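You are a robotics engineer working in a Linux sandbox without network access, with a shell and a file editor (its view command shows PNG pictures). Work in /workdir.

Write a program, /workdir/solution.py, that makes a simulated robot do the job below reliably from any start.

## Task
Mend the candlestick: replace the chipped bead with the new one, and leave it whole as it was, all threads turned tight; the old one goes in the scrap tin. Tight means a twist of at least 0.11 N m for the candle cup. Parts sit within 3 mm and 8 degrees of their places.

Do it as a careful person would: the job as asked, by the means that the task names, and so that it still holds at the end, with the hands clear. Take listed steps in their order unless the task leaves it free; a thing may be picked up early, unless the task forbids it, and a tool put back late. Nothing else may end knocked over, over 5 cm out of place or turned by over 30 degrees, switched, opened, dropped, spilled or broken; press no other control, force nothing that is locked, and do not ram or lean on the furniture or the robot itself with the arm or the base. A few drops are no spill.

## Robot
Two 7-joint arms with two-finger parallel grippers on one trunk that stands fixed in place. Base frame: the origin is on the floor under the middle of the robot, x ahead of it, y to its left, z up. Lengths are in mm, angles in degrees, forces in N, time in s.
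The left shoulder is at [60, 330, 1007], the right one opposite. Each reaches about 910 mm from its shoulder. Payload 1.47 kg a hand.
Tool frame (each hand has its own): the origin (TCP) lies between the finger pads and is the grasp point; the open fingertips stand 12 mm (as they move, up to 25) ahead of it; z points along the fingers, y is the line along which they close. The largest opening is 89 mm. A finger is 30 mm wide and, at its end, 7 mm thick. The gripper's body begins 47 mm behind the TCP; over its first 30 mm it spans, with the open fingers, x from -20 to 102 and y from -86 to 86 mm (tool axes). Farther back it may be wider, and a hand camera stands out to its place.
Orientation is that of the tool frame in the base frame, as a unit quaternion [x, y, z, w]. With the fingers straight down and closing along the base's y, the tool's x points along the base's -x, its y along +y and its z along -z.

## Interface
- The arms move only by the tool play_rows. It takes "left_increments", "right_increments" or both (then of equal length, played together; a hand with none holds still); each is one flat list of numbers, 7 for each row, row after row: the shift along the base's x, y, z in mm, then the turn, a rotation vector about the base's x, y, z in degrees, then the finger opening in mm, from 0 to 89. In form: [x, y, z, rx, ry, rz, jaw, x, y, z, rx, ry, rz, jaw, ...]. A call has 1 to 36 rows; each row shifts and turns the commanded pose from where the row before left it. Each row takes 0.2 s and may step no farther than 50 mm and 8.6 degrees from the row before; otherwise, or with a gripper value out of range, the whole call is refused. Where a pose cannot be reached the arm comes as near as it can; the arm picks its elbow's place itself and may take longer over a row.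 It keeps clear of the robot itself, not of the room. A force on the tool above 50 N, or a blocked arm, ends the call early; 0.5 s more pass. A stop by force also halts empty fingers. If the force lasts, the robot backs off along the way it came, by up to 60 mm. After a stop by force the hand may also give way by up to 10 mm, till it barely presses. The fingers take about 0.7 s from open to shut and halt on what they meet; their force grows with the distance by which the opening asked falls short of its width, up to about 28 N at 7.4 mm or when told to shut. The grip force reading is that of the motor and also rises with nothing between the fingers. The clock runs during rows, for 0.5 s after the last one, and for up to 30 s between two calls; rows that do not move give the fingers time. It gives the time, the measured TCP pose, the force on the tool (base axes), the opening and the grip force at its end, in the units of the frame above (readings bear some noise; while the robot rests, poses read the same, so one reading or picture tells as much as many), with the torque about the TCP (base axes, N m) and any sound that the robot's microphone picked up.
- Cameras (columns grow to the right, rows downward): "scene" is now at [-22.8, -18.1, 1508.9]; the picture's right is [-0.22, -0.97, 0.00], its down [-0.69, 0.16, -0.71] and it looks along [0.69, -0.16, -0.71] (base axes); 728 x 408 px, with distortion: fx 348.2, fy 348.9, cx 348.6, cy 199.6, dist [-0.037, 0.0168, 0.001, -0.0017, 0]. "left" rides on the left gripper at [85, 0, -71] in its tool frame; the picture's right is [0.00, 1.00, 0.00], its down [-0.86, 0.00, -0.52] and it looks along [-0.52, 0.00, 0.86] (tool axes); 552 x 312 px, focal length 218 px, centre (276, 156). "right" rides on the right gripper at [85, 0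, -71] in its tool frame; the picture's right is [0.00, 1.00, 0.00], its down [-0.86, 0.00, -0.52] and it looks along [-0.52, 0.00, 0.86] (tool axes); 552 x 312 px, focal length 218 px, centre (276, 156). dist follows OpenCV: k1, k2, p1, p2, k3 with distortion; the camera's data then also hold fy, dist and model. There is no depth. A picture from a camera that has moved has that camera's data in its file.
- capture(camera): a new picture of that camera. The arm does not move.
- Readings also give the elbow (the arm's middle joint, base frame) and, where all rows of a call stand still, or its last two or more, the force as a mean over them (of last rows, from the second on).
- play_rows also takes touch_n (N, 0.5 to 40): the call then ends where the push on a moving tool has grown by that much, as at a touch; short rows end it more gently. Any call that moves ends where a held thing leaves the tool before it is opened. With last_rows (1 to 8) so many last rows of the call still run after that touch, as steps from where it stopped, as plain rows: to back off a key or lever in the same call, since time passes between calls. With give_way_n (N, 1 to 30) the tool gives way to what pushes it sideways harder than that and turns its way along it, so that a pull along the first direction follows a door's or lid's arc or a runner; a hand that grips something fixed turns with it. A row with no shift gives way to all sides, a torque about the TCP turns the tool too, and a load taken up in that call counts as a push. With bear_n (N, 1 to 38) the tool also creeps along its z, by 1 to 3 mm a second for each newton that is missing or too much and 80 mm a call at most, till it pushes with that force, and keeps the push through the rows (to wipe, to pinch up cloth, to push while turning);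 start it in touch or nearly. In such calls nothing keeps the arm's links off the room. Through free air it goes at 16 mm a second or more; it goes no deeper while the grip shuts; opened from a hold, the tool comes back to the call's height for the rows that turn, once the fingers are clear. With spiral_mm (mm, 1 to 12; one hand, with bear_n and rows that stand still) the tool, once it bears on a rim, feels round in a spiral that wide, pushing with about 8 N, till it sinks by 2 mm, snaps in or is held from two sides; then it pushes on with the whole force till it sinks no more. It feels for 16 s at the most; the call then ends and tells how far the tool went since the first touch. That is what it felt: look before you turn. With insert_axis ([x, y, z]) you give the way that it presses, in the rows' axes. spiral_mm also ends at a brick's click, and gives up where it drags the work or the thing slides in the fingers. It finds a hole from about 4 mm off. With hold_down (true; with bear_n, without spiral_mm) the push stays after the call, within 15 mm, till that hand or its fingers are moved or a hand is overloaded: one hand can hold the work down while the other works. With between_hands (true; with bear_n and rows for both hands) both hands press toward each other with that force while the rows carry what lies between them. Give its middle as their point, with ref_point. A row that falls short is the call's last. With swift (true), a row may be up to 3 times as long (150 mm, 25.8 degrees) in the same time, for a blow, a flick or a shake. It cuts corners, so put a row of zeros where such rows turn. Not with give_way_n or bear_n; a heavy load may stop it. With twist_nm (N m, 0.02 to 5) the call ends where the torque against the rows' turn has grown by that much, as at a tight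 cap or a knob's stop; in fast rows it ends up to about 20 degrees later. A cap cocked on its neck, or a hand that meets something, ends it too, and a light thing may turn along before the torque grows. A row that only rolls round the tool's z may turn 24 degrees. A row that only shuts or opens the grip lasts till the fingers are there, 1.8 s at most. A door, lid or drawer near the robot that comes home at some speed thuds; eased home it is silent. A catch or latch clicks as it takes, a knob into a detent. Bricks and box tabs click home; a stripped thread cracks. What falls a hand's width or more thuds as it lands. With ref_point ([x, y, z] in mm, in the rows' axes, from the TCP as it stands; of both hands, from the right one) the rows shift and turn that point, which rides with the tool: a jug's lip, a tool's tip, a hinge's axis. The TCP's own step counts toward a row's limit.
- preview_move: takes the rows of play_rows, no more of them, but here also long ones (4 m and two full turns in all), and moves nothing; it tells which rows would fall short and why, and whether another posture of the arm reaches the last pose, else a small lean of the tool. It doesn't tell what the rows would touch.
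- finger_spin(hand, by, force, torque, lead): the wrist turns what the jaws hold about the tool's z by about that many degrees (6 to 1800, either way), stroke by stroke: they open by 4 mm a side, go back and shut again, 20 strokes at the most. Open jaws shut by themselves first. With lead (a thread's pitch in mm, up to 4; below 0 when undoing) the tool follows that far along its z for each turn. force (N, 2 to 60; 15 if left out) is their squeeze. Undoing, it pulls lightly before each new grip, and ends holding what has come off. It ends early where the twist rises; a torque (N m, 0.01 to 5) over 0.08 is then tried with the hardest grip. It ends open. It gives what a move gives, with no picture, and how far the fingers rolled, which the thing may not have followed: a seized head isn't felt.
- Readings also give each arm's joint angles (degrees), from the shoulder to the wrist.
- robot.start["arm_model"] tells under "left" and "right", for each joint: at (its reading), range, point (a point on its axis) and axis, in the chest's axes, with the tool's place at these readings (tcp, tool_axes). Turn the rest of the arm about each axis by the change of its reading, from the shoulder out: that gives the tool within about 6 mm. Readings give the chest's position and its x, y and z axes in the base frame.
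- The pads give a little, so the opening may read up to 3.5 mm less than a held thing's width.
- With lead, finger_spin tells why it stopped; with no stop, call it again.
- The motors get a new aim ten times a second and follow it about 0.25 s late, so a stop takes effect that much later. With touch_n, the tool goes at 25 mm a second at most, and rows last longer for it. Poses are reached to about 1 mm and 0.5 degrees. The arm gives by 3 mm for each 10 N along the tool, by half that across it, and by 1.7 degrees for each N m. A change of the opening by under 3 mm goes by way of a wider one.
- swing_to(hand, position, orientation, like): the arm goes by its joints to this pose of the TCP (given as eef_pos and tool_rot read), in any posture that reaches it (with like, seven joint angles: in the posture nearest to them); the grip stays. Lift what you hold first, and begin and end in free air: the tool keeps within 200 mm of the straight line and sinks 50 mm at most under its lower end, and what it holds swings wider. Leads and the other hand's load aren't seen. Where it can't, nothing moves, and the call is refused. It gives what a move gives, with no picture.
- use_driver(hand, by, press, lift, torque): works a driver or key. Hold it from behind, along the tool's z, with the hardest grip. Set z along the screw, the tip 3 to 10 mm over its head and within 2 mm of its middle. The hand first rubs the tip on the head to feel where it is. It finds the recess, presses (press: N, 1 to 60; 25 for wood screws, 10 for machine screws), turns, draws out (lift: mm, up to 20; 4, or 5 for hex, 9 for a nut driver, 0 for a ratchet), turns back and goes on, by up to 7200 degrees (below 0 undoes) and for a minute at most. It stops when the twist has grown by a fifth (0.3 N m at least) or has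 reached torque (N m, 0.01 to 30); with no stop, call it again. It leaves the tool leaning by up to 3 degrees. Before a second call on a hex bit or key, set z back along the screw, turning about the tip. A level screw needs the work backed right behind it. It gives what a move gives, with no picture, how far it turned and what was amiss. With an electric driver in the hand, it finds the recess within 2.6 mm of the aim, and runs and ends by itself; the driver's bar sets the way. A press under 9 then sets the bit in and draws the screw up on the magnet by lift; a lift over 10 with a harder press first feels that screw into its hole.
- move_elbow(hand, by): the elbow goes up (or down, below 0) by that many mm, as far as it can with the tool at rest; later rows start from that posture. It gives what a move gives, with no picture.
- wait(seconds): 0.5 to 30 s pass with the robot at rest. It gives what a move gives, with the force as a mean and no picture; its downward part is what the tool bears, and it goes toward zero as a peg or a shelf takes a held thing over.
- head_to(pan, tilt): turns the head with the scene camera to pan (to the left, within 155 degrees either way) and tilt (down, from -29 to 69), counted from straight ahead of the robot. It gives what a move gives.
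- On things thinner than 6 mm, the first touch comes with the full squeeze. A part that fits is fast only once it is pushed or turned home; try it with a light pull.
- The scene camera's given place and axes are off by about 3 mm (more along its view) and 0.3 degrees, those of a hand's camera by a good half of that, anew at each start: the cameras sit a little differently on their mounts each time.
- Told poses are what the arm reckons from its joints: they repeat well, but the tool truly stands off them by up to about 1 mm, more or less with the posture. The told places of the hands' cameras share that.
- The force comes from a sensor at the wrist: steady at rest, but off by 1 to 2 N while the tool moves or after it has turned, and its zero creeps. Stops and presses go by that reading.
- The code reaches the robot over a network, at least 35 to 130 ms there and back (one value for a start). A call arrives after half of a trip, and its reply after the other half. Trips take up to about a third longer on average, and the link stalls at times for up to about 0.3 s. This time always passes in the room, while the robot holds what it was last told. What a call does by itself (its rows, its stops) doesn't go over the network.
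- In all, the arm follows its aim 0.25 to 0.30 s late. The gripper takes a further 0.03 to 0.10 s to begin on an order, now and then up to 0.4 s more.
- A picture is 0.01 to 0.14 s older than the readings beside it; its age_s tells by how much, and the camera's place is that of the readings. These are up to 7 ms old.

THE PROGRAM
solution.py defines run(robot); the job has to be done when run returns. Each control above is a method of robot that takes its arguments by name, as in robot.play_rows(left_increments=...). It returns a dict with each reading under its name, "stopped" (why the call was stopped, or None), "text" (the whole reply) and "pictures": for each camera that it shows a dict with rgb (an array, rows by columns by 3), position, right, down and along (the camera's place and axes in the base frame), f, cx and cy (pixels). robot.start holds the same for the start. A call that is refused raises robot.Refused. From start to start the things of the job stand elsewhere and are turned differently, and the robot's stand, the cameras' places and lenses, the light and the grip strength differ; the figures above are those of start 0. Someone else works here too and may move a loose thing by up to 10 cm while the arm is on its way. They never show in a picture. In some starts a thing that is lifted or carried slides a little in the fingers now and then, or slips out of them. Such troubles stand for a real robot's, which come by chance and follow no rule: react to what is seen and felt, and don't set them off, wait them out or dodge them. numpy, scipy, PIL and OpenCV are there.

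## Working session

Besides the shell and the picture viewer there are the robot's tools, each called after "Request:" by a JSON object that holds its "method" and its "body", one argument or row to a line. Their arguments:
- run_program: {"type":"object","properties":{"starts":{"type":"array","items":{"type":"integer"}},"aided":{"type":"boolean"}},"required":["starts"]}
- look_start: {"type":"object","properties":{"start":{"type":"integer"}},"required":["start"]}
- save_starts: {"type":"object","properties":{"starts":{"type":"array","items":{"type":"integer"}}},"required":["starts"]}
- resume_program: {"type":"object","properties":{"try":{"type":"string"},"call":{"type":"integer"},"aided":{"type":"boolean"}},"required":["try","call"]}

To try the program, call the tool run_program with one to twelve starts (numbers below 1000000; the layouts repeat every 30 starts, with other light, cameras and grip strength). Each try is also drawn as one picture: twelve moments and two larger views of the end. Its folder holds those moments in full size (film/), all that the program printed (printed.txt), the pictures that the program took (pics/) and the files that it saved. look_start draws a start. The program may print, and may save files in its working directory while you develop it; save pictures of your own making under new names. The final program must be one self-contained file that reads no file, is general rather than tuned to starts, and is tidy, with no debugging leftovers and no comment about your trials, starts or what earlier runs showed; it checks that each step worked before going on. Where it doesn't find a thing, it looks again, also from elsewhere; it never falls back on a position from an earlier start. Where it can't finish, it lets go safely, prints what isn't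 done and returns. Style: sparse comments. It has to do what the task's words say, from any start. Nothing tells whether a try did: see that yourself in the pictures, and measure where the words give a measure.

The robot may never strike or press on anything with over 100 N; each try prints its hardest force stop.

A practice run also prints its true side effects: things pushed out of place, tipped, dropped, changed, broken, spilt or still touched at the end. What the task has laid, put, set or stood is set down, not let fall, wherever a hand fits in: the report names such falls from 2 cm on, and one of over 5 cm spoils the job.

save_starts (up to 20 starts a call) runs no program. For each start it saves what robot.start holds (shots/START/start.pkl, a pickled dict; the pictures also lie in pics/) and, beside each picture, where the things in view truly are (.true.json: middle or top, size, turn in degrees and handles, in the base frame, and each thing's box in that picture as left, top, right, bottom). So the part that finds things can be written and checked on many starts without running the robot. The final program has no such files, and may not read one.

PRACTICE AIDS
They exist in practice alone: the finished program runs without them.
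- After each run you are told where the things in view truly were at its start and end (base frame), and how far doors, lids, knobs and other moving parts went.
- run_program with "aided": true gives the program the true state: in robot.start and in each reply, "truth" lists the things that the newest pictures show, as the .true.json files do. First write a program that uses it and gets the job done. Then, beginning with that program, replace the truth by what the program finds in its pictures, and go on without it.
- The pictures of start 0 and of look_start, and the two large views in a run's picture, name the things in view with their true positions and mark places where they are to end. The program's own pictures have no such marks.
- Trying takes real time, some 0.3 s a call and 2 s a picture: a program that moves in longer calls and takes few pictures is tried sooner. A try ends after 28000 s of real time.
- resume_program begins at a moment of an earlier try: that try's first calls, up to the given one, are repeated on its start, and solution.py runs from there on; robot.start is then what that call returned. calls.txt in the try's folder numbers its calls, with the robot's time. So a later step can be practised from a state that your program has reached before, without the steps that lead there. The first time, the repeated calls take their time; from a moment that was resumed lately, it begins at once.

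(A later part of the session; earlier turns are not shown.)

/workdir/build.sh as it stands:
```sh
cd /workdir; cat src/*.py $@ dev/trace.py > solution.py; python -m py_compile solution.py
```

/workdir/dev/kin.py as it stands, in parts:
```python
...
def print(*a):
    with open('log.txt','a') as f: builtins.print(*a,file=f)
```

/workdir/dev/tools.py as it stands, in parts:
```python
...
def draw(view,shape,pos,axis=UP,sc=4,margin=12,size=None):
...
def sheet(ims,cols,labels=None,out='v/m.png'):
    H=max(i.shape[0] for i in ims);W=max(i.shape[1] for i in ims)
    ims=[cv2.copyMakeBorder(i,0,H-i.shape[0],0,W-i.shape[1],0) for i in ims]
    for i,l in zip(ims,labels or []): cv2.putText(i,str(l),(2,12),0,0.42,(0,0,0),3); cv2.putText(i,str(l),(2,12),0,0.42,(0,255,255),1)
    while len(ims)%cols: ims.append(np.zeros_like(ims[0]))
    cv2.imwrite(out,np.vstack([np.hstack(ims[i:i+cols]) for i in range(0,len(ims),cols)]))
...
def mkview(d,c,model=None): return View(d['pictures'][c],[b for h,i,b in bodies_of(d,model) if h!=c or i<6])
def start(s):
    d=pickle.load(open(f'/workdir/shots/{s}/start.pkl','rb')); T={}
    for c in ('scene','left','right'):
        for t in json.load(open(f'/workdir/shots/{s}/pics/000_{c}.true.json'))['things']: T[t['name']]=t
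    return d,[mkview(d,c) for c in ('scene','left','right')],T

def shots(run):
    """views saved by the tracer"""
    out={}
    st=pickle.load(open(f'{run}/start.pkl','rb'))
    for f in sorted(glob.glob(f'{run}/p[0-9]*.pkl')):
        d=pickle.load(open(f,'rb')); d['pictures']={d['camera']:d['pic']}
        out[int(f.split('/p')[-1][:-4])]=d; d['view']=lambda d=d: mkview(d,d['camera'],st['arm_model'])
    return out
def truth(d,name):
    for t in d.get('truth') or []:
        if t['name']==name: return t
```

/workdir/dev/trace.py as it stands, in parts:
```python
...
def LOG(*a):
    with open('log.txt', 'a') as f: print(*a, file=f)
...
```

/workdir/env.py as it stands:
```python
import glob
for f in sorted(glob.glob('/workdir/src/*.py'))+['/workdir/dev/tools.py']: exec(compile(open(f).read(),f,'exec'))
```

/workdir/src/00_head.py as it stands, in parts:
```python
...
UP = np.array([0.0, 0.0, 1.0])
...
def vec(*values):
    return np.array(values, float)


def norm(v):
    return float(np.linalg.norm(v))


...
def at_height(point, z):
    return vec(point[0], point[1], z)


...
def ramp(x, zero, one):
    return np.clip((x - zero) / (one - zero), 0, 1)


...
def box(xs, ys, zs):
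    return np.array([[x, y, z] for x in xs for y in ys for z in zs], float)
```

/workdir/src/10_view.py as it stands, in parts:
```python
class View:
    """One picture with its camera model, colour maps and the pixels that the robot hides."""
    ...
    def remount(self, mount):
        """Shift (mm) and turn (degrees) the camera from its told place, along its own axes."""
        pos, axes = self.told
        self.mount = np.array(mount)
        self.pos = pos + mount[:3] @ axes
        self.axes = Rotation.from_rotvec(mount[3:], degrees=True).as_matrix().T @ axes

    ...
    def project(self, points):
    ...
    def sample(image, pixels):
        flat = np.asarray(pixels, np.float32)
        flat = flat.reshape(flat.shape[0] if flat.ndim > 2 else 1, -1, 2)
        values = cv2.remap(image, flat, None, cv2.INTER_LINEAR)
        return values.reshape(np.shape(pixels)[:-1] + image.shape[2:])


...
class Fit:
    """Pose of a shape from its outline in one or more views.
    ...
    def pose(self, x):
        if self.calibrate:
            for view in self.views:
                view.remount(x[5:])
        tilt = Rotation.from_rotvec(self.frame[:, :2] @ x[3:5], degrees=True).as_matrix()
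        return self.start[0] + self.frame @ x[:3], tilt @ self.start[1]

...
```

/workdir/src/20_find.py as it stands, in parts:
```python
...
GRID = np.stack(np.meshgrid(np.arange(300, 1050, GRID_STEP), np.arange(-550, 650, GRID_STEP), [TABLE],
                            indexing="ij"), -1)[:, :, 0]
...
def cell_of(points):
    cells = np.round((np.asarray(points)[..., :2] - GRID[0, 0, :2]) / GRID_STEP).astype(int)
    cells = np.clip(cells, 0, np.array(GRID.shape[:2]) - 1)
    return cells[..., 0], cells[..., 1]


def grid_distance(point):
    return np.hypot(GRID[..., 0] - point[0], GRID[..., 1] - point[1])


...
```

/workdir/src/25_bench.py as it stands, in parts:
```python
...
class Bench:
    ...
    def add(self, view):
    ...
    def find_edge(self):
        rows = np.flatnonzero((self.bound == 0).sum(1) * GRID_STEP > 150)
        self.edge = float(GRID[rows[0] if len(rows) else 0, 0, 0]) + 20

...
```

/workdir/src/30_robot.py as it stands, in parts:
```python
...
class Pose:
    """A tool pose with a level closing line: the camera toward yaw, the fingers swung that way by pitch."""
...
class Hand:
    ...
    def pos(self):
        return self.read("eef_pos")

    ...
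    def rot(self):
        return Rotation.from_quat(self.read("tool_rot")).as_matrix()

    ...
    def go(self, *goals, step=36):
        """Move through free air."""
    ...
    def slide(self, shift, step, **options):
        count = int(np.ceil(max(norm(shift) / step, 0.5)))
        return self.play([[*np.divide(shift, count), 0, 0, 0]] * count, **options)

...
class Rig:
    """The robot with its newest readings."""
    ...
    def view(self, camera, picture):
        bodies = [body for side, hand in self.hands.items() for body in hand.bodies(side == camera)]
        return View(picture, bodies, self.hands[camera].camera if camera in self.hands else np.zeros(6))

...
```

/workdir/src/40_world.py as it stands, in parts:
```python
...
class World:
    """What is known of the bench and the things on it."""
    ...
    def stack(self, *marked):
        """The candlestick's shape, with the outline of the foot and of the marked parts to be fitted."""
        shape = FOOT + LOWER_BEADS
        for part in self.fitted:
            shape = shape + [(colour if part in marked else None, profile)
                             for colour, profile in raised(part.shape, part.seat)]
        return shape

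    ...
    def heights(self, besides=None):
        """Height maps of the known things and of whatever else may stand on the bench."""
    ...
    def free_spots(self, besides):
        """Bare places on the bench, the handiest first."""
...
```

```bash
cd /workdir && cat > tl.sh <<'E'
# tl.sh run from-pattern [n] [width]
awk "/$2/{f=1} f" runs/$1/log.txt | grep -v "^> respot\|^< respot\|captu\|^> travel\|reach_stick\|> choose\|> take \|> grip_cup\|> threaded" | head -${3:-30} | sed 's/ax\[  0.   0. 100.\] //; s/ play_//' | cut -c1-${4:-190}
E
sh tl.sh 013_start7 "slip_on new" 40; echo; sh tl.sh 013_start10 "slip_on new" 40; echo; sh tl.sh 013_start22 "surround drip" 20 300
```

```text
> slip_on new bead
> pick new bead
< choose_grasp [left Pose([536.5 160.7 787. ] 315 0)] cpu 0.1
> close_in left new bead Pose([536.5 160.7 787. ] 315 0)
103 181.9 l n8 d[19.2 285.7 -0.1 5.8] j62 -> [536.5 160.7 974.9] [-45.2 0.1 -0.4] F[0.4 -0.6 -0.2] T0.0 w62.4
   fit 1 Fit([535.7 161.  774.5] s1.00) 
   fit 1 Fit([535.6 161.1 774. ] s1.00) 
   fit 1 Fit([535.8 160.9 775. ] s1.00) 
105 183.6 l n4 d[ -0.7 0.2 -142.9 0.2] j62 -> [535.7 160.2 832.4] [-45. 0.2 0.2] F[-0.2 -0.6 0.1] T0.0 w62.4
   fit 1 Fit([535.8 161.5 774.8] s0.99) 
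   fit 2 Fit([535.9 161.3 775.1] s0.99) 
   fit 2 Fit([535.8 161.3 775. ] s0.98) 
107 186.6 l n10 d[ 0.1 1.1 -45.4 0. ] j62 touch=5 -> [535.8 161.4 787.3] [-45. 0.2 0.2] F[0.3 0.1 0.1] T-0.01 w62.4
   fit 1 Fit([535.8 161.2 775.2] s0.98) 
   fit 3 Fit([535.9 161.2 775.2] s0.98) 
   fit 3 Fit([535.7 161.3 775. ] s0.98) 
< close_in True cpu 0.7
109 188.8 l n1 d[0. 0. 0. 0.] j0 -> [535.9 161.3 787.6] [-44.7 0.2 0.3] F[-0.3 0.2 2.6] T0.0 w40.0 <new 536 162 775 -104 1>
< pick left cpu 0.8
> find_rod new bead 0 2.40
110 191.4 l n10 d[ 5.3 -130.8 187.4 12.8] j0 -> [541.9 31.5 975.0] [-32.2 -0.4 -0. ] F[0.6 0.2 0.2] T-0.01 w39.7 <new 542 31 962 -92 1>
   fit 1 Fit([541.1  29.9 760. ] s1.00) 
112 193.3 l n5 d[-0.7 -1.6 -25.9 -0. ] j0 -> [540.3 29.2 948.3] [-31.9 0.2 -0.3] F[0.2 -0.1 -0.3] T0.0 w39.7 <new 540 29 936 -91 1>
113 194.9 l n9 d[ 0. 0. -10. 0.] j0 touch=2.5 -> [540.3 29.0 946.5] [-31.9 0.2 -0.3] F[0.2 -0.2 0.1] T0.0 w39.7 !TOUCH 5 <new 540 29 934 -91 1>
114 196.0 l n2 d[-1.2 2.2 2.6 -0.2] j0 -> [539.1 31.7 948.7] [-32.3 0.2 -0.1] F[0.1 -0.1 -0.7] T-0.01 w39.7 <new 539 32 936 -92 1>
115 197.6 l n9 d[ 0. 0. -10. 0.] j0 touch=2.5 -> [539.2 31.5 946.2] [-32.3 0.2 -0.1] F[0.1 -0.2 0.4] T0.0 w39.7 !TOUCH 5 <new 539 32 934 -92 1>
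116 198.6 l n2 d[4. -2.9 2.9 0.1] j0 -> [543.1 28.5 949.8] [-32.3 -0.2 0.2] F[-0.3 0.0 -0.5] T0.01 w39.7 <new 543 29 937 -92 1>
117 200.3 l n9 d[ 0. 0. -10. 0.] j0 touch=2.5 -> [543.0 28.9 946.5] [-32.3 -0.1 0.1] F[0.0 0.0 0.2] T0.0 w39.7 !TOUCH 5 <new 543 29 934 -92 1>
118 201.3 l n2 d[-4. -0.1 2.6 0.1] j0 -> [538.7 28.4 949.2] [-31.9 -0.1 0.1] F[0.1 -0.6 -0.7] T0.01 w39.7 <new 539 29 936 -91 1>
119 202.9 l n9 d[ 0. 0. -10. 0.] j0 touch=2.5 -> [538.9 28.2 946.4] [-31.8 0. 0.1] F[-0.1 0.0 0.1] T0.0 w39.7 !TOUCH 5 <new 539 28 934 -91 1>
120 203.9 l n2 d[2.4 4.1 2.7 -0.4] j0 -> [540.9 32.7 949.3] [-32.3 -0.2 -0.3] F[0.2 0.0 -0.6] T-0.01 w39.7 <new 541 33 937 -92 1>
121 206.4 l n9 d[ 0. 0. -10. 0.] j0 touch=2.5 -> [541.7 32.3 938.6] [-32.3 -0.1 -0.3] F[0.3 -0.3 -0.8] T0.01 w39.7 <new 542 32 926 -92 1>
122 208.7 l n10 d[ 0. 0. -37. 0.] j0 touch=3.0 -> [541.5 31.9 913.1] [-32.3 0. -0.4] F[1.8 -2.1 -2.6] T-0.01 w39.7 !TOUCH 9 <new 542 32 900 -92 1>
123 209.9 l n6 d[ 0. 0. -11.5 0. ] j0 touch=3.0 -> [541.5 31.9 912.2] [-32.3 -0.1 -0.3] F[0.2 -1.1 -0.2] T0.01 w39.7 !TOUCH 3
< slip_on RAISED Trouble('the new bead does not slide down the rod')
124 211.6 wait <foot 542 32 839 -70 0>

> slip_on new bead
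> pick new bead
< choose_grasp [left Pose([634.7 209.  787. ] 90 0)] cpu 0.1
> close_in left new bead Pose([634.7 209.  787. ] 90 0)
102 189.0 l n18 d[28.5 289.2 -0.7 131.8] j62 -> [635.3 209.4 974.9] [89.8 0.1 -0.2] F[0.3 -0.3 -0.2] T-0.01 w62.0
   fit 1 Fit([634.4 210.7 777.4] s1.00) 
   fit 1 Fit([634.4 211.  778.5] s1.00) 
   fit 1 Fit([634.5 210.  775. ] s1.00) 
104 190.7 l n4 d[ -0.8 0.6 -142.9 0.2] j62 -> [635.6 209.8 834.0] [89.7 0.2 -0. ] F[0.6 -0.7 0.7] T-0.02 w62.0
   fit 1 Fit([633.6 212.3 781. ] s0.97) 
   fit 2 Fit([633.8 212.1 780.8] s0.98) 
106 193.4 l n9 d[-1.8 2.3 -41.2 0. ] j62 touch=5 -> [633.5 212.1 792.6] [89.7 0.2 0.2] F[0.7 -0.1 1.7] T0.01 w62.0 <new 634 211 781 62 2>
   fit 1 Fit([634.1 212.3 781.2] s0.87) 
   fit 3 Fit([633.9 212.2 781.2] s0.94) 
< close_in True cpu 0.5
108 195.3 l n1 d[0. 0. 0. 0.] j0 -> [634.7 211.5 796.0] [89.7 0.3 0.3] F[-0.3 -0.1 8.3] T0.01 w39.2 <new 634 213 781 61 1>
< pick left cpu 0.6
> find_rod new bead 0 2.40
109 200.8 l n20 d[ -0.6 -120.7 179. -112.3] j0 -> [632.5 92.3 969.6] [-22.4 -0.2 -0.3] F[0.2 0.0 -1.1] T0.01 w39.2 <new 634 91 955 -51 1>
   fit 1 Fit([634.   90.8 760. ] s1.00) 
111 202.4 l n4 d[ 0.7 -1.2 -18.3 -0. ] j0 -> [633.4 90.8 951.5] [-22.4 -0.1 0.2] F[0.2 0.0 -0.3] T0.01 w39.2 <new 635 90 937 -51 1>
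112 204.2 l n9 d[ 0. 0. -10. 0.] j0 touch=2.5 -> [633.6 90.5 947.4] [-22.4 0. 0.1] F[-0.6 0.2 0.0] T0.0 w39.2 !TOUCH 6 <new 635 90 932 -51 1>
113 205.2 l n2 d[-2.6 1.5 3.9 -0. ] j0 -> [630.9 92.3 951.5] [-22.4 -0.1 0.1] F[-0.3 0.2 -0.7] T-0.01 w39.2 <new 632 92 937 -51 1>
114 207.2 l n9 d[ 0. 0. -10. 0.] j0 touch=2.5 -> [631.3 92.1 945.7] [-22.4 -0.1 0.1] F[1.6 -0.8 -1.6] T0.01 w39.2 !TOUCH 7 <new 633 91 931 -51 1>
115 208.8 l n11 d[ 0. 0. -41.9 0. ] j0 touch=3.0 -> [631.3 91.6 935.1] [-22.4 0. 0.1] F[1.8 -1.2 -2.4] T-0.01 w39.2 !TOUCH 5 <new 633 91 920 -51 1>
116 210.1 l n16 d[ 0. 0. -31.3 0. ] j0 touch=3.0 -> [631.1 91.4 934.6] [-22.4 -0.3 0.1] F[0.9 -0.9 -0.9] T0.0 w39.2 !TOUCH 4 <new 633 91 919 -51 1>
< slip_on RAISED Trouble('the new bead does not slide down the rod')
117 211.7 wait <new 633 91 920 -51 1>

> surround drip dish 0 907.50
70 131.2 r n9 d[-115.7 67.8 179.3 15. ] j89 -> [544.0 -47.8 975.3] [29.9 -0.2 -0.3] F[0.0 0.1 -0.1] T-0.01 w88.7
   fit 1 Fit([543.7 -47.3 760. ] s0.93) 
72 134.3 r n11 d[-0.3 0.5 -51.8 0. ] j79 touch=5 -> [544.5 -47.9 923.1] [29.9 -0.1 -0.1] F[0.2 0.1 0.1] T0.0 w78.9
73 136.1 r n1 d[0. 0. 0. 0.] j0 -> [544.4 -47.9 923.3] [29.9 -0.1 -0.1] F[0.2 0.4 0.0] T0.0 w55.1 <dish 544 -47 907 -83 1>
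75 138.1 r n6 d[0. 0. 27.2 0. ] j0 touch=6 -> [544.3 -47.8 949.9] [29.9 -0.1 -0.1] F[0.1 0.1 -0.9] T-0.01 w55.1 <dish 544 -47 934 -83 1>
76 139.0 r n1 d[0. 0. 25.1 -0. ] j0 -> [543.8 -47.6 975.9] [29.9 -0.1 -0. ] F[0.0 -0.4 0.2] T0.0 w53.9 <dish 545 -48 907 -78 0>
> park right
< choose_spot Pose([675.1  -9.7 783.3] 75 0) cpu 0.3
78 140.3 r n7 d[122.4 33.3 -0.9 45.1] j0 -> [544.1 -46.0 976.8] [29.9 -0.4 0.1] F[0.4 0.1 1.1] T0.0 w0.0 !stopped in row 1 (right hand): the held thing left the tool; the commanded pose is now the measured one
< travel RAISED Trouble('the drip dish slipped out of the fingers')
< park RAISED Trouble('the drip dish slipped out of the fingers')
< take_off RAISED Trouble('the drip dish slipped out of the fingers')
79 141.9 wait
```

```bash
cd /workdir && cat >> dev/tools.py <<'E'
def world_of(run,upto=999):
    D=shots(run); d=pickle.load(open(run+'/start.pkl','rb')); w=World()
    vs=[mkview(d,c) for c in ('scene','left','right')]+[D[k]['view']() for k in D if k<=upto]
    for v in vs[:4]: w.bench.add(v)
    w.bench.find_edge()
    for v in vs[4:]: w.bench.add(v)
    T={t['name']:t for x in [d]+[D[k] for k in D if k<=upto] for t in x.get('truth') or []}
    w.stick=at_height(T['candlestick foot']['centre'],760); w.tin=at_height(T['scrap tin']['centre'],760); w.tin_yaw=T['scrap tin']['yaw']
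    for p,n in zip(w.parts,('chipped bead','new bead','brass drip dish','candle cup')):
        if n in T and T[n]['centre'][2]<800: p.place=vec(*T[n]['centre'])
    w.fitted=[p for p,n in zip(w.parts,('chipped bead','new bead','brass drip dish','candle cup')) if n in T and abs(T[n]['centre'][2]-760-p.seat)<7]
    return w,vs
def mapim(w,sc=2):
    k,o=w.heights()
    im=cv2.applyColorMap(np.clip(o,0,255).astype(np.uint8),cv2.COLORMAP_JET); im[o==0]=0; im[k>0]=255
    im[GRID[...,0]<w.bench.edge]=60
    for y in (330,-330): im[np.abs(grid_distance((60,y))-700)<1.5]=(255,0,255)
    for p,c in w.free_spots(None): im[cell_of(p)]=(0,255,0)
    return cv2.resize(np.ascontiguousarray(im[::-1,::-1][50:260,50:400]),None,fx=sc,fy=sc,interpolation=0)
E
python - <<'E'
from env import *
w,vs=world_of('runs/013_start6')
D=shots('runs/013_start6'); k=[k for k in D if D[k]['camera']=='scene'][-1]
sheet([mapim(w),np.ascontiguousarray(D[k]['pic']['rgb'][...,::-1])],2)
E
```

```text
(no output)
```

View /workdir/v/m.png

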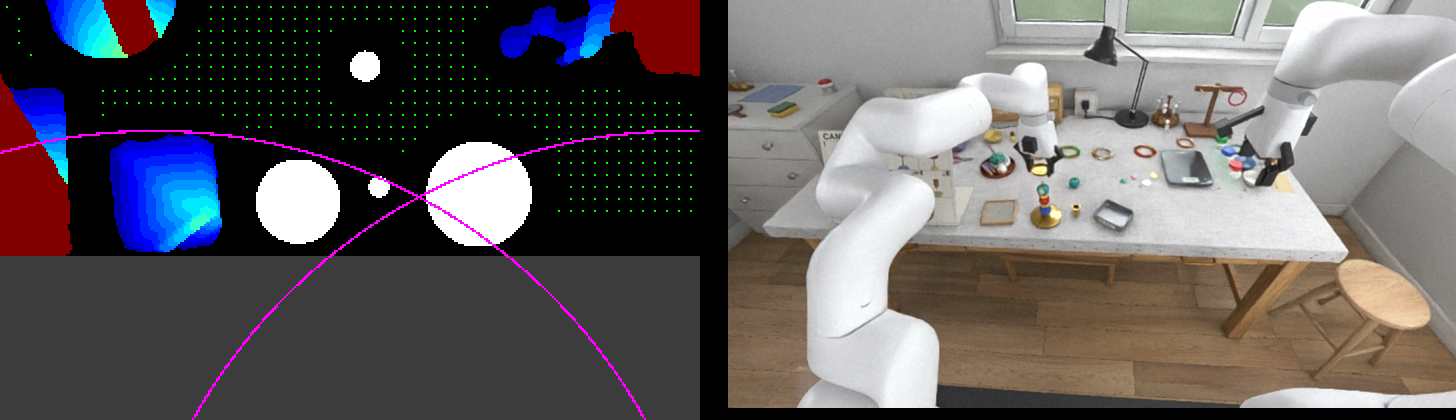

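```bash
cd /workdir && cat > dev/e9.py <<'E'
def run(robot):
    rig=Rig(robot); h=rig.hands['left']; h.jaw=0; yaw=h.pose.yaw
    c=vec(541.4,30.7,949)
    for off in ((0,0),(0,1.8),(-1.8,0),(0,-1.6)):
        for name,k in (('plain',dict(touch_n=9)),('give',dict(give_way_n=1,touch_n=9))):
            LOG('--',off,name)
            h.go(Pose(c+[*off,0],yaw))
            h.slide(-10*UP,1.2,touch_n=2.5)
            if h.pos[2]<945:
                h.slide((901-h.pos[2])*UP,3,**k)
            h.slide((950-h.pos[2])*UP,8)
E
sh build.sh dev/e9.py
```

```text
(no output)
```

Request:
{"method": "resume_program", "body": {
  "try": "013_start7",
  "call": 111,
  "aided": true
}}

```text
start 7: the program ran to its end; ended at 240 s after 28 calls; force stops 0; side effects: stick bead is still touched; picture: runs/014_start7/film.png
truly, at the start (base frame, mm): candlestick foot middle [543.0, 32.0, 839.0], turned -70.0 degrees; large blue bead middle [543.0, 32.0, 801.0], turned -70.0 degrees; large yellow bead middle [543.0, 32.0, 823.0], turned -70.0 degrees; large red bead middle [543.0, 32.0, 843.0], turned -70.0 degrees; large yellow bead middle [543.0, 32.0, 863.0], turned -70.0 degrees; new bead middle [536.0, 162.0, 775.0], turned -104.0 degrees; brass drip dish middle [543.0, 32.0, 907.0], turned -70.0 degrees; candle cup middle [543.0, 32.0, 929.0], turned -70.0 degrees; chipped bead middle [543.0, 32.0, 885.0], turned -70.0 degrees; stick scrap top [520.0, -124.0, 764.0], turned -69.0 degrees; scrap tin middle [520.0, -124.0, 774.0], turned -69.0 degrees; spare bead tray middle [473.0, 274.0, 766.0], turned -71.0 degrees
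truly, at the end (base frame, mm): candlestick foot middle [542.0, 31.0, 839.0], turned -69.0 degrees; large blue bead middle [542.0, 31.0, 801.0], turned -69.0 degrees; large yellow bead middle [542.0, 31.0, 823.0], turned -69.0 degrees; large red bead middle [542.0, 31.0, 843.0], turned -69.0 degrees; large yellow bead middle [542.0, 31.0, 863.0], turned -69.0 degrees; new bead middle [542.0, 29.0, 937.0], turned -92.0 degrees; brass drip dish middle [645.0, 125.0, 767.0], turned -128.0 degrees; candle cup middle [675.0, 50.0, 779.0], turned 19.0 degrees; chipped bead middle [522.0, -128.0, 779.0], turned -88.0 degrees; stick scrap top [520.0, -124.0, 764.0], turned -69.0 degrees; scrap tin middle [520.0, -124.0, 774.0], turned -69.0 degrees; polished cabochon stone middle [675.0, -170.0, 765.0], turned -90.0 degrees; spare bead tray middle [473.0, 274.0, 766.0], turned -71.0 degrees; polished cabochon stone middle [700.0, -210.0, 765.0], turned -90.0 degrees; small flowered vase middle [699.0, 303.0, 789.0], turned -150.0 degrees; round medallion blank middle [670.0, -255.0, 762.0], turned -90.0 degrees
truly, parts that move: tape measure rewind button slides from 0 (shut) to 1 (open) mm: -0 at the start, -0 to -0 on the way, -0 at the end
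```

```bash
cd /workdir && sh tl.sh $(ls runs|tail -1) "." 60
```

```text
-- (0, 0) plain
1 192.4 l n1 d[ 0. -0.3 -25.6 -0. ] j0 -> [541.2 30.1 949.6] [-31.9 0. -0.3] F[0.2 0.0 0.0] T-0.02 w39.7 <foot 542 31 839 -70 0> <new 541 30 937 -91 1> <dish 645 125 767 -128 0> <cup 675 50 
2 194.3 l n9 d[ 0. 0. -10. 0.] j0 touch=2.5 -> [541.5 30.8 944.5] [-31.9 0.2 -0.3] F[0.8 0.2 0.2] T0.01 w39.7 !TOUCH 7 <new 542 31 932 -91 1>
3 198.0 l n15 d[ 0. 0. -43.5 0. ] j0 touch=9 -> [541.3 31.3 901.5] [-31.9 0. -0.3] F[2.4 0.9 0.7] T0.01 w39.7 <foot 542 31 839 -69 0> <new 541 31 889 -91 1>
4 200.2 l n7 d[0. 0. 48.5 0. ] j0 -> [540.7 30.6 949.1] [-31.9 0.2 -0.3] F[-0.1 0.1 -0.6] T0.0 w39.7 <new 541 31 936 -91 1>
-- (0, 0) give
5 201.1 l n1 d[0.7 0.1 -0.1 -0.3] j0 -> [541.8 30.4 948.7] [-32.4 -0. 0.4] F[0.0 0.2 -0.6] T0.01 w39.7 <new 542 31 936 -92 1>
6 203.6 l n9 d[ 0. 0. -10. 0.] j0 touch=2.5 -> [542.0 30.3 939.4] [-32.4 -0.1 0.4] F[0.0 0.0 -0.6] T0.0 w39.7 <new 542 31 927 -92 1>
7 206.8 l n13 d[ 0. 0. -38.4 0. ] j0 give_=1 touch=9 -> [541.6 30.6 900.1] [-32.4 -0. 0.4] F[0.1 0.3 -0.6] T0.0 w39.7 <new 542 31 887 -92 1>
8 208.8 l n7 d[0. 0. 49.9 0. ] j0 -> [541.3 30.8 950.2] [-32.4 -0.1 0.4] F[0.0 -0.1 -1.0] T0.0 w39.7 <new 541 31 938 -92 1>
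-- (0, 1.8) plain
9 209.7 l n1 d[0.1 1.7 -1.2 0.1] j0 -> [541.7 32.0 948.8] [-32.4 0. -0.3] F[0.0 0.2 -0.6] T0.0 w39.7 <new 542 32 936 -92 1>
10 212.1 l n9 d[ 0. 0. -10. 0.] j0 touch=2.5 -> [542.0 31.9 939.6] [-32.4 0. -0.3] F[0.0 -0.2 -0.3] T0.0 w39.7 <new 542 32 927 -92 1>
11 215.4 l n13 d[ 0. 0. -38.6 0. ] j0 touch=9 -> [541.8 31.8 900.2] [-32.4 0. -0.3] F[0.1 0.1 -0.8] T0.01 w39.7 <new 542 32 887 -92 1>
12 217.4 l n7 d[0. 0. 49.8 0. ] j0 -> [541.8 32.1 950.4] [-32.4 0. -0.3] F[0.1 0.0 -1.0] T-0.01 w39.7 <new 542 32 938 -92 1>
-- (0, 1.8) give
13 218.3 l n1 d[-0.4 0.4 -1.4 0.1] j0 -> [541.6 33.2 948.3] [-31.9 0.2 -0.3] F[0.1 -0.1 -1.2] T-0.01 w39.7 <new 542 33 936 -91 1>
14 220.7 l n9 d[ 0. 0. -10. 0.] j0 touch=2.5 -> [541.6 32.3 938.3] [-31.9 0.2 -0.3] F[0.4 0.0 -0.4] T0.0 w39.7 <new 542 32 926 -91 1>
15 224.0 l n13 d[ 0. 0. -37.3 0. ] j0 give_=1 touch=9 -> [541.9 32.0 901.1] [-32. 0.1 0.1] F[0.0 -0.1 -0.5] T0.01 w39.7 <new 542 32 888 -92 1>
16 226.0 l n7 d[0. 0. 48.9 0. ] j0 -> [541.7 31.8 949.8] [-32. 0.1 0.1] F[-0.2 0.1 -1.0] T-0.01 w39.7 <new 542 32 937 -92 1>
-- (-1.8, 0) plain
17 226.8 l n1 d[-2.1 -1.1 -0.8 -0.2] j0 -> [539.7 31.2 949.8] [-32.5 -0.1 -0.3] F[-0.2 0.1 -0.8] T0.0 w39.7 <new 540 31 937 -92 1>
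18 228.8 l n9 d[ 0. 0. -10. 0.] j0 touch=2.5 -> [540.7 31.0 945.3] [-32.5 -0.1 -0.3] F[0.8 0.0 0.4] T0.0 w39.7 !TOUCH 7 <new 540 31 933 -92 1>
19 229.6 l n1 d[0. 0. 4.7 0. ] j0 -> [539.6 31.2 949.6] [-32.5 -0.1 -0.3] F[0.3 0.1 -1.0] T-0.01 w39.7 <new 540 31 937 -92 1>
-- (-1.8, 0) give
20 230.5 l n1 d[0. -0.5 -0.6 0.3] j0 -> [539.2 30.0 949.6] [-32. 0.1 0.1] F[-0.1 0.0 -0.4] T0.01 w39.7 <new 539 30 937 -92 1>
21 232.1 l n9 d[ 0. 0. -10. 0.] j0 touch=2.5 -> [539.4 30.3 946.4] [-32. 0.1 0.1] F[0.2 0.0 0.2] T-0.01 w39.7 !TOUCH 5 <new 539 31 934 -92 1>
22 232.9 l n1 d[0. 0. 3.6 0. ] j0 -> [539.4 30.6 950.2] [-32. 0.1 0.1] F[0.0 -0.1 -0.6] T0.0 w39.7 <new 539 31 938 -92 1>
-- (0, -1.6) plain
23 233.7 l n1 d[2. -1.5 -1.2 -0.2] j0 -> [541.3 29.1 948.4] [-32.5 -0.2 0.4] F[0.0 0.0 -0.7] T0.0 w39.7 <new 542 29 936 -92 1>
24 235.6 l n9 d[ 0. 0. -10. 0.] j0 touch=2.5 -> [542.0 29.2 945.7] [-32.5 -0.2 0.4] F[0.4 0.4 0.3] T0.01 w39.7 !TOUCH 6 <new 542 29 933 -92 1>
25 236.4 l n1 d[0. 0. 4.3 0. ] j0 -> [541.4 29.2 950.3] [-32.5 -0.2 0.4] F[0.2 0.0 -0.8] T0.02 w39.7 <new 541 29 938 -92 1>
-- (0, -1.6) give
26 237.3 l n1 d[0. -0.1 -1.3 0.3] j0 -> [541.4 29.7 948.7] [-31.9 -0.1 -0.3] F[0.4 -0.1 -0.7] T0.0 w39.7 <new 542 30 936 -92 1>
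27 239.1 l n9 d[ 0. 0. -10. 0.] j0 touch=2.5 -> [541.8 29.6 945.6] [-32. -0.1 -0.3] F[0.3 0.7 0.0] T0.0 w39.7 !TOUCH 6 <new 542 30 933 -92 1>
28 239.9 l n1 d[0. 0. 4.4 0. ] j0 -> [541.7 29.2 949.8] [-32. -0.1 -0.3] F[-0.1 0.1 -0.9] T-0.01 w39.7 <new 542 29 937 -92 1>
```

```bash
cd /workdir && cat > t1.py <<'E'
from env import *
w=World(); S=w.stack(w.dish,w.cup)
for r in ['011_start0','011_start1','011_start23','012_start3','012_start14','012_start7','013_start7','013_start10','013_start6','013_start22']:
    D=shots('runs/'+r); ks=[k for k in D if D[k]['camera']!='scene']
    vs=[D[k]['view']() for k in ks[:4]]
    c=at_height(truth(D[ks[0]],'candle cup')['centre'],760)
    f=Fit(vs[:3],S,c,tilt=(.4,.4),calibrate=True); m=vs[0].mount; vs[3].remount(m)
    print(r,'foot',(f.pos-c)[:2],'top',(f.pos+159*f.axis-c)[:2],m,round(f.score,2),*[(Fit([v],w.stack(),c,f.axis).pos-f.pos)[:2].round(1) for v in vs])
E
python t1.py
```

```text
011_start0 foot [ 1.03 -0.43] top [ 0.46 -0.92] [ 0.4  -1.12  1.14  0.03  0.04  0.01] 0.83 [-0.2  0. ] [ 0.  -0.1] [0.1 0.1] [ 0.1 -0.1]
011_start1 foot [ 1.78 -0.59] top [ 1.84 -0.51] [-1.51  0.14  0.96 -0.03 -0.01  0.03] 0.84 [ 0.4 -0.2] [-0.4 -0. ] [-0.1  0.4] [-0.1  0.5]
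011_start23 foot [-0.26  1.38] top [-0.54  0.74] [-0.55 -0.37  0.13  0.04 -0.03 -0.01] 0.89 [0.1 0.1] [-0.1 -0. ] [-0.  0.] [ 0.1 -0. ]
012_start3 foot [-0.82  1.22] top [-0.55  1.03] [-0.7   0.83 -0.43 -0.01  0.13  0.09] 0.97 [-0.2 -0.1] [0.1 0.1] [ 0.3 -0.2] [0.7 0.1]
012_start14 foot [-0.43  1.66] top [0.17 1.45] [ 0.5   1.23 -2.09  0.08  0.12  0.06] 0.87 [-0.1 -0. ] [-0.7  0.5] [ 0.3 -0.2] [ 0.2 -0. ]
012_start7 foot [-1.57 -1.27] top [-1.25 -1.31] [-0.94 -0.4  -3.55  0.05 -0.02  0.01] 0.91 [0.  0.2] [-0.2 -0.1] [ 0.3 -0. ] [0.4 0.1]
013_start7 foot [-1.46 -1.14] top [-1.25 -1.28] [-0.72 -0.66 -3.45  0.08 -0.03 -0.01] 0.92 [-0.  -0.1] [-0.1 -0. ] [ 0.1 -0. ] [-0.   0.3]
013_start10 foot [0.27 0.52] top [0.24 0.67] [ 0.91  2.6  -1.26 -0.    0.12  0.06] 0.85 [-0. -0.] [-0.1  0. ] [ 0.1 -0. ] [-0.3  0. ]
013_start6 foot [-1.04  1.51] top [-0.68  0.93] [-1.35 -0.63  1.45  0.03  0.02  0.03] 0.87 [-0.1  0.2] [-0.1  0.1] [0.1 0. ] [ 0.5 -0.4]
013_start22 foot [-0.01 -0.54] top [ 0.06 -0.47] [-0.82 -0.12 -0.25 -0.03  0.08  0.06] 0.73 [-0.1 -0. ] [-0.1  0. ] [ 0.1 -0. ] [0.1 0.3]
```

```bash
cd /workdir && cat > t1.py <<'E'
from env import *
w=World(); S=w.stack(w.dish,w.cup); ims=[];lab=[]
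for r in ['012_start3','012_start14','013_start7','013_start10','013_start6','013_start22']:
    D=shots('runs/'+r); ks=[k for k in D if D[k]['camera']!='scene']; h=D[ks[0]]['camera']
    vs=[D[k]['view']() for k in ks[:3]]
    c=at_height(truth(D[ks[0]],'candle cup')['centre'],760)
    f=Fit(vs,S,c,tilt=(.4,.4),calibrate=True); m=vs[0].mount; print(r)
    o=''
    for k in ks:
        d=D[k]; p=vec(*d[h+'_eef_pos']); R=Rotation.from_quat(d[h+'_tool_rot']).as_matrix()
        for part,n in zip(w.parts,('chipped bead','new bead','brass drip dish','candle cup')):
            t=truth(d,n)
            if t and abs(d[h+'_grip_width']-part.width)<3 and norm(t['centre']-p-R[:,2]*part.depth)<6 and t['centre'][2]>925:
                v=d['view'](); v.remount(m); z=p[2]-t['centre'][2]
                g=Fit([v],part.shape,p+R[:,2]*z,shift=(5,5,0),frame=R)
                o+=f" {n[-4:]} {((g.pos-p)@R)[:2].round(1)} {g.score:.2f};"
                if r[-1] in '70' and len(ims)<12: ims.append(draw(v,part.shape,g.pos,size=250)); lab.append(f'{r} {k}')
    print(' '.join(o.split()))
sheet(ims,4,lab)
E
python t1.py
```

```text
012_start3
cup [ 1. -3.1] 0.45; cup [ 1.6 -2.4] 0.35; cup [-1.3 0.4] 0.61; dish [-0.2 0.9] 0.79; dish [0.3 0.9] 0.98; bead [-1.1 0.8] 0.75; bead [-1.5 1.2] 0.73; bead [-3.2 0.8] 0.95; bead [-3.3 0.9] 0.97; dish [-0.7 1.2] 0.80; dish [-0.4 0.9] 0.90; cup [-0. -3.3] 0.36; cup [-0.1 -3. ] 0.43; cup [-0.3 -2.6] 0.38;
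012_start14
cup [-0.7 1. ] 0.56; cup [0. 1.3] 0.49; cup [-0.7 -0.5] 0.59; dish [-0.1 -0.2] 0.85; dish [ 1.2 -0.4] 0.88; bead [-0.2 -0.6] 0.61; bead [-0.3 -0.3] 0.72; bead [-2.2 -0.6] 0.92; bead [-2.9 -0.7] 0.98; dish [-0.6 -0.3] 0.84; dish [-1. -0.2] 0.78; cup [-2.1 0.5] 0.43; cup [-2.7 1.2] 0.52; cup [ 0.2 -1.9] 0.41;
013_start7
cup [-1.4 -0.4] 0.57; cup [-1.4 -0.6] 0.53; cup [-0.5 1.1] 0.68; dish [-0.4 1.1] 0.85; dish [-0.6 0.8] 0.98; bead [1.3 1.1] 0.70; bead [1.3 1.2] 0.71; bead [-0. 1.9] 0.98;
013_start10
cup [ 2.1 -1.6] 0.43; cup [ 2.1 -0.6] 0.34; cup [ 0.2 -0.5] 0.55; dish [ 0.8 -0.4] 0.82; dish [-0.8 -1.1] 0.79; bead [-1. -0.4] 0.72; bead [-0.4 -0.8] 0.67; bead [ 2.1 -0.5] 0.98;
013_start6
cup [0.7 0.4] 0.47; cup [0.7 0.3] 0.36; cup [-1.7 -1.1] 0.28; dish [ 0.5 -1. ] 0.55; dish [ 0.4 -1.2] 0.55;
013_start22
cup [-0.9 0.5] 0.55; cup [3.8 2. ] 0.37; cup [-1.5 -0. ] 0.97;
```

View /workdir/v/m.png

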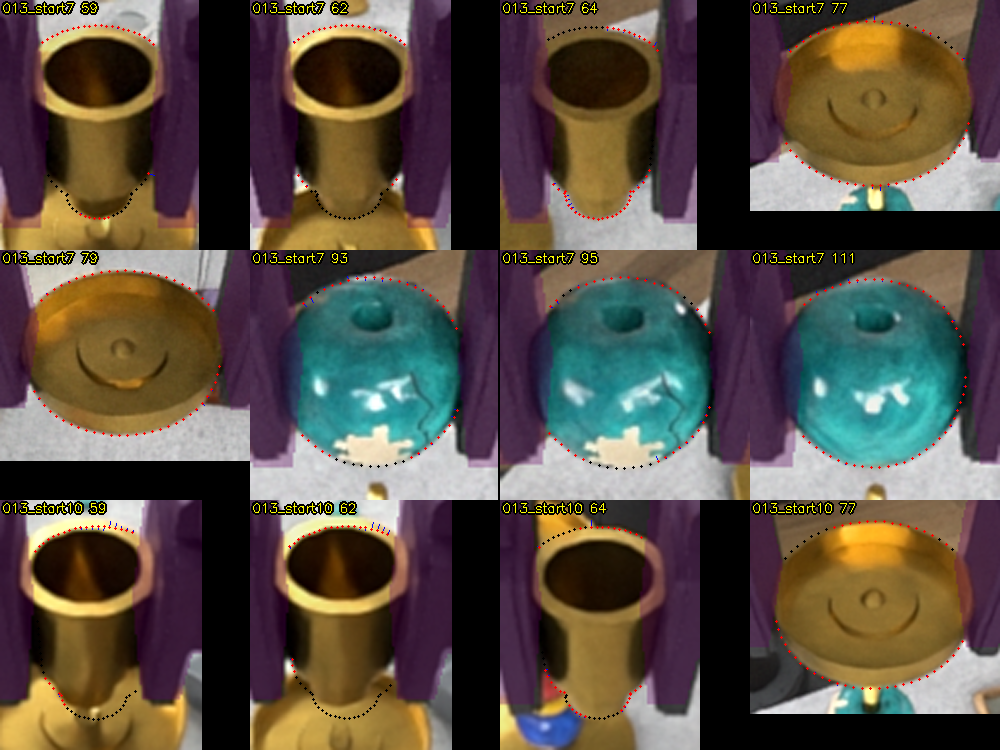

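```bash
cd /workdir && cat > t1.py <<'E'
from env import *
def finger_middle(views, pos, rot, opening):
    dark = ramp(np.max([view.val for view in views], 0), 0.7, 0.4)
    middles = []
    for sign in (1, -1):
        points = box([15], sign * (opening / 2 + np.arange(-12, 20, 0.2)), np.arange(0, 9))
        middles.append(np.average(points[:, 1], weights=View.sample(dark, views[-1].project(pos + points @ rot.T))+1e-6))
    return np.round([np.mean(middles),np.ptp(middles)-opening],2)
w=World(); S=w.stack(w.dish,w.cup); ims=[];lab=[]
for r in ['012_start3','012_start14','013_start7','013_start10','013_start6','013_start22']:
    D=shots('runs/'+r); ks=[k for k in D if D[k]['camera']!='scene']; h=D[ks[0]]['camera']
    vs=[D[k]['view']() for k in ks[:3]]
    c=at_height(truth(D[ks[0]],'candle cup')['centre'],760)
    f=Fit(vs,S,c,tilt=(.4,.4),calibrate=True); m=vs[0].mount
    P=lambda d:(vec(*d[h+'_eef_pos']),Rotation.from_quat(d[h+'_tool_rot']).as_matrix(),d[h+'_grip_width'])
    o=[]
    for k in ks[4:]:
        if D[k][h+'_eef_pos'][2]<850:
            v=D[k]['view'](); v.remount(m); o.append(f"w{D[k][h+'_grip_width']:.0f}:{finger_middle([v],*P(D[k]))[0]}")
    print(r,finger_middle(vs,*P(D[ks[2]])),*o)
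    ims.append(cv2.cvtColor(np.clip(np.max([v.val for v in vs],0)*190,0,255).astype(np.uint8)[::-1,::-1][20:170,130:420].copy(),cv2.COLOR_GRAY2BGR))
sheet(ims,3)
E
python t1.py
```

```text
012_start3 [0.25 4.8 ] w62:-0.7 w62:0.18 w80:1.21 w80:1.3 w51:0.97 w51:0.41
012_start14 [0.44 3.89] w62:-0.44 w62:0.3 w79:0.35 w79:0.34 w51:-0.06 w51:-0.22
013_start7 [-0.09  3.95] w62:0.95 w62:2.17
013_start10 [0.14 3.2 ] w62:-0.67 w62:1.92
013_start6 [1.33 3.42]
013_start22 [0.14 4.29]
```

View /workdir/v/m.png

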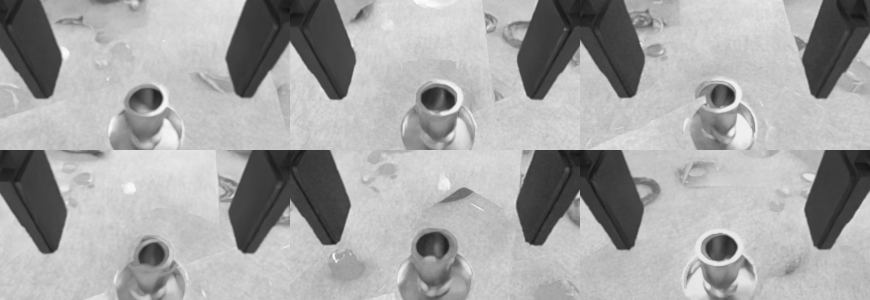

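```bash
cd /workdir && sed -i 's/np.arange(-12, 20, 0.2)), np.arange(0, 9))/np.arange(-22, 24, 0.2)), np.arange(-12, 4))/; s/0), 0.7, 0.4)/0), 0.75, 0.45)/' t1.py && python t1.py
```

```text
012_start3 [0.21 0.22] w62:-1.61 w62:0.08 w80:2.34 w80:1.81 w51:0.89 w51:1.65
012_start14 [ 0.5  -0.73] w62:-2.45 w62:0.84 w79:2.35 w79:0.3 w51:0.35 w51:0.16
013_start7 [-0.15 -0.21] w62:1.01 w62:1.01
013_start10 [ 0.14 -1.22] w62:-0.66 w62:0.84
013_start6 [0.37 0.25]
013_start22 [ 0.07 -0.15]
```

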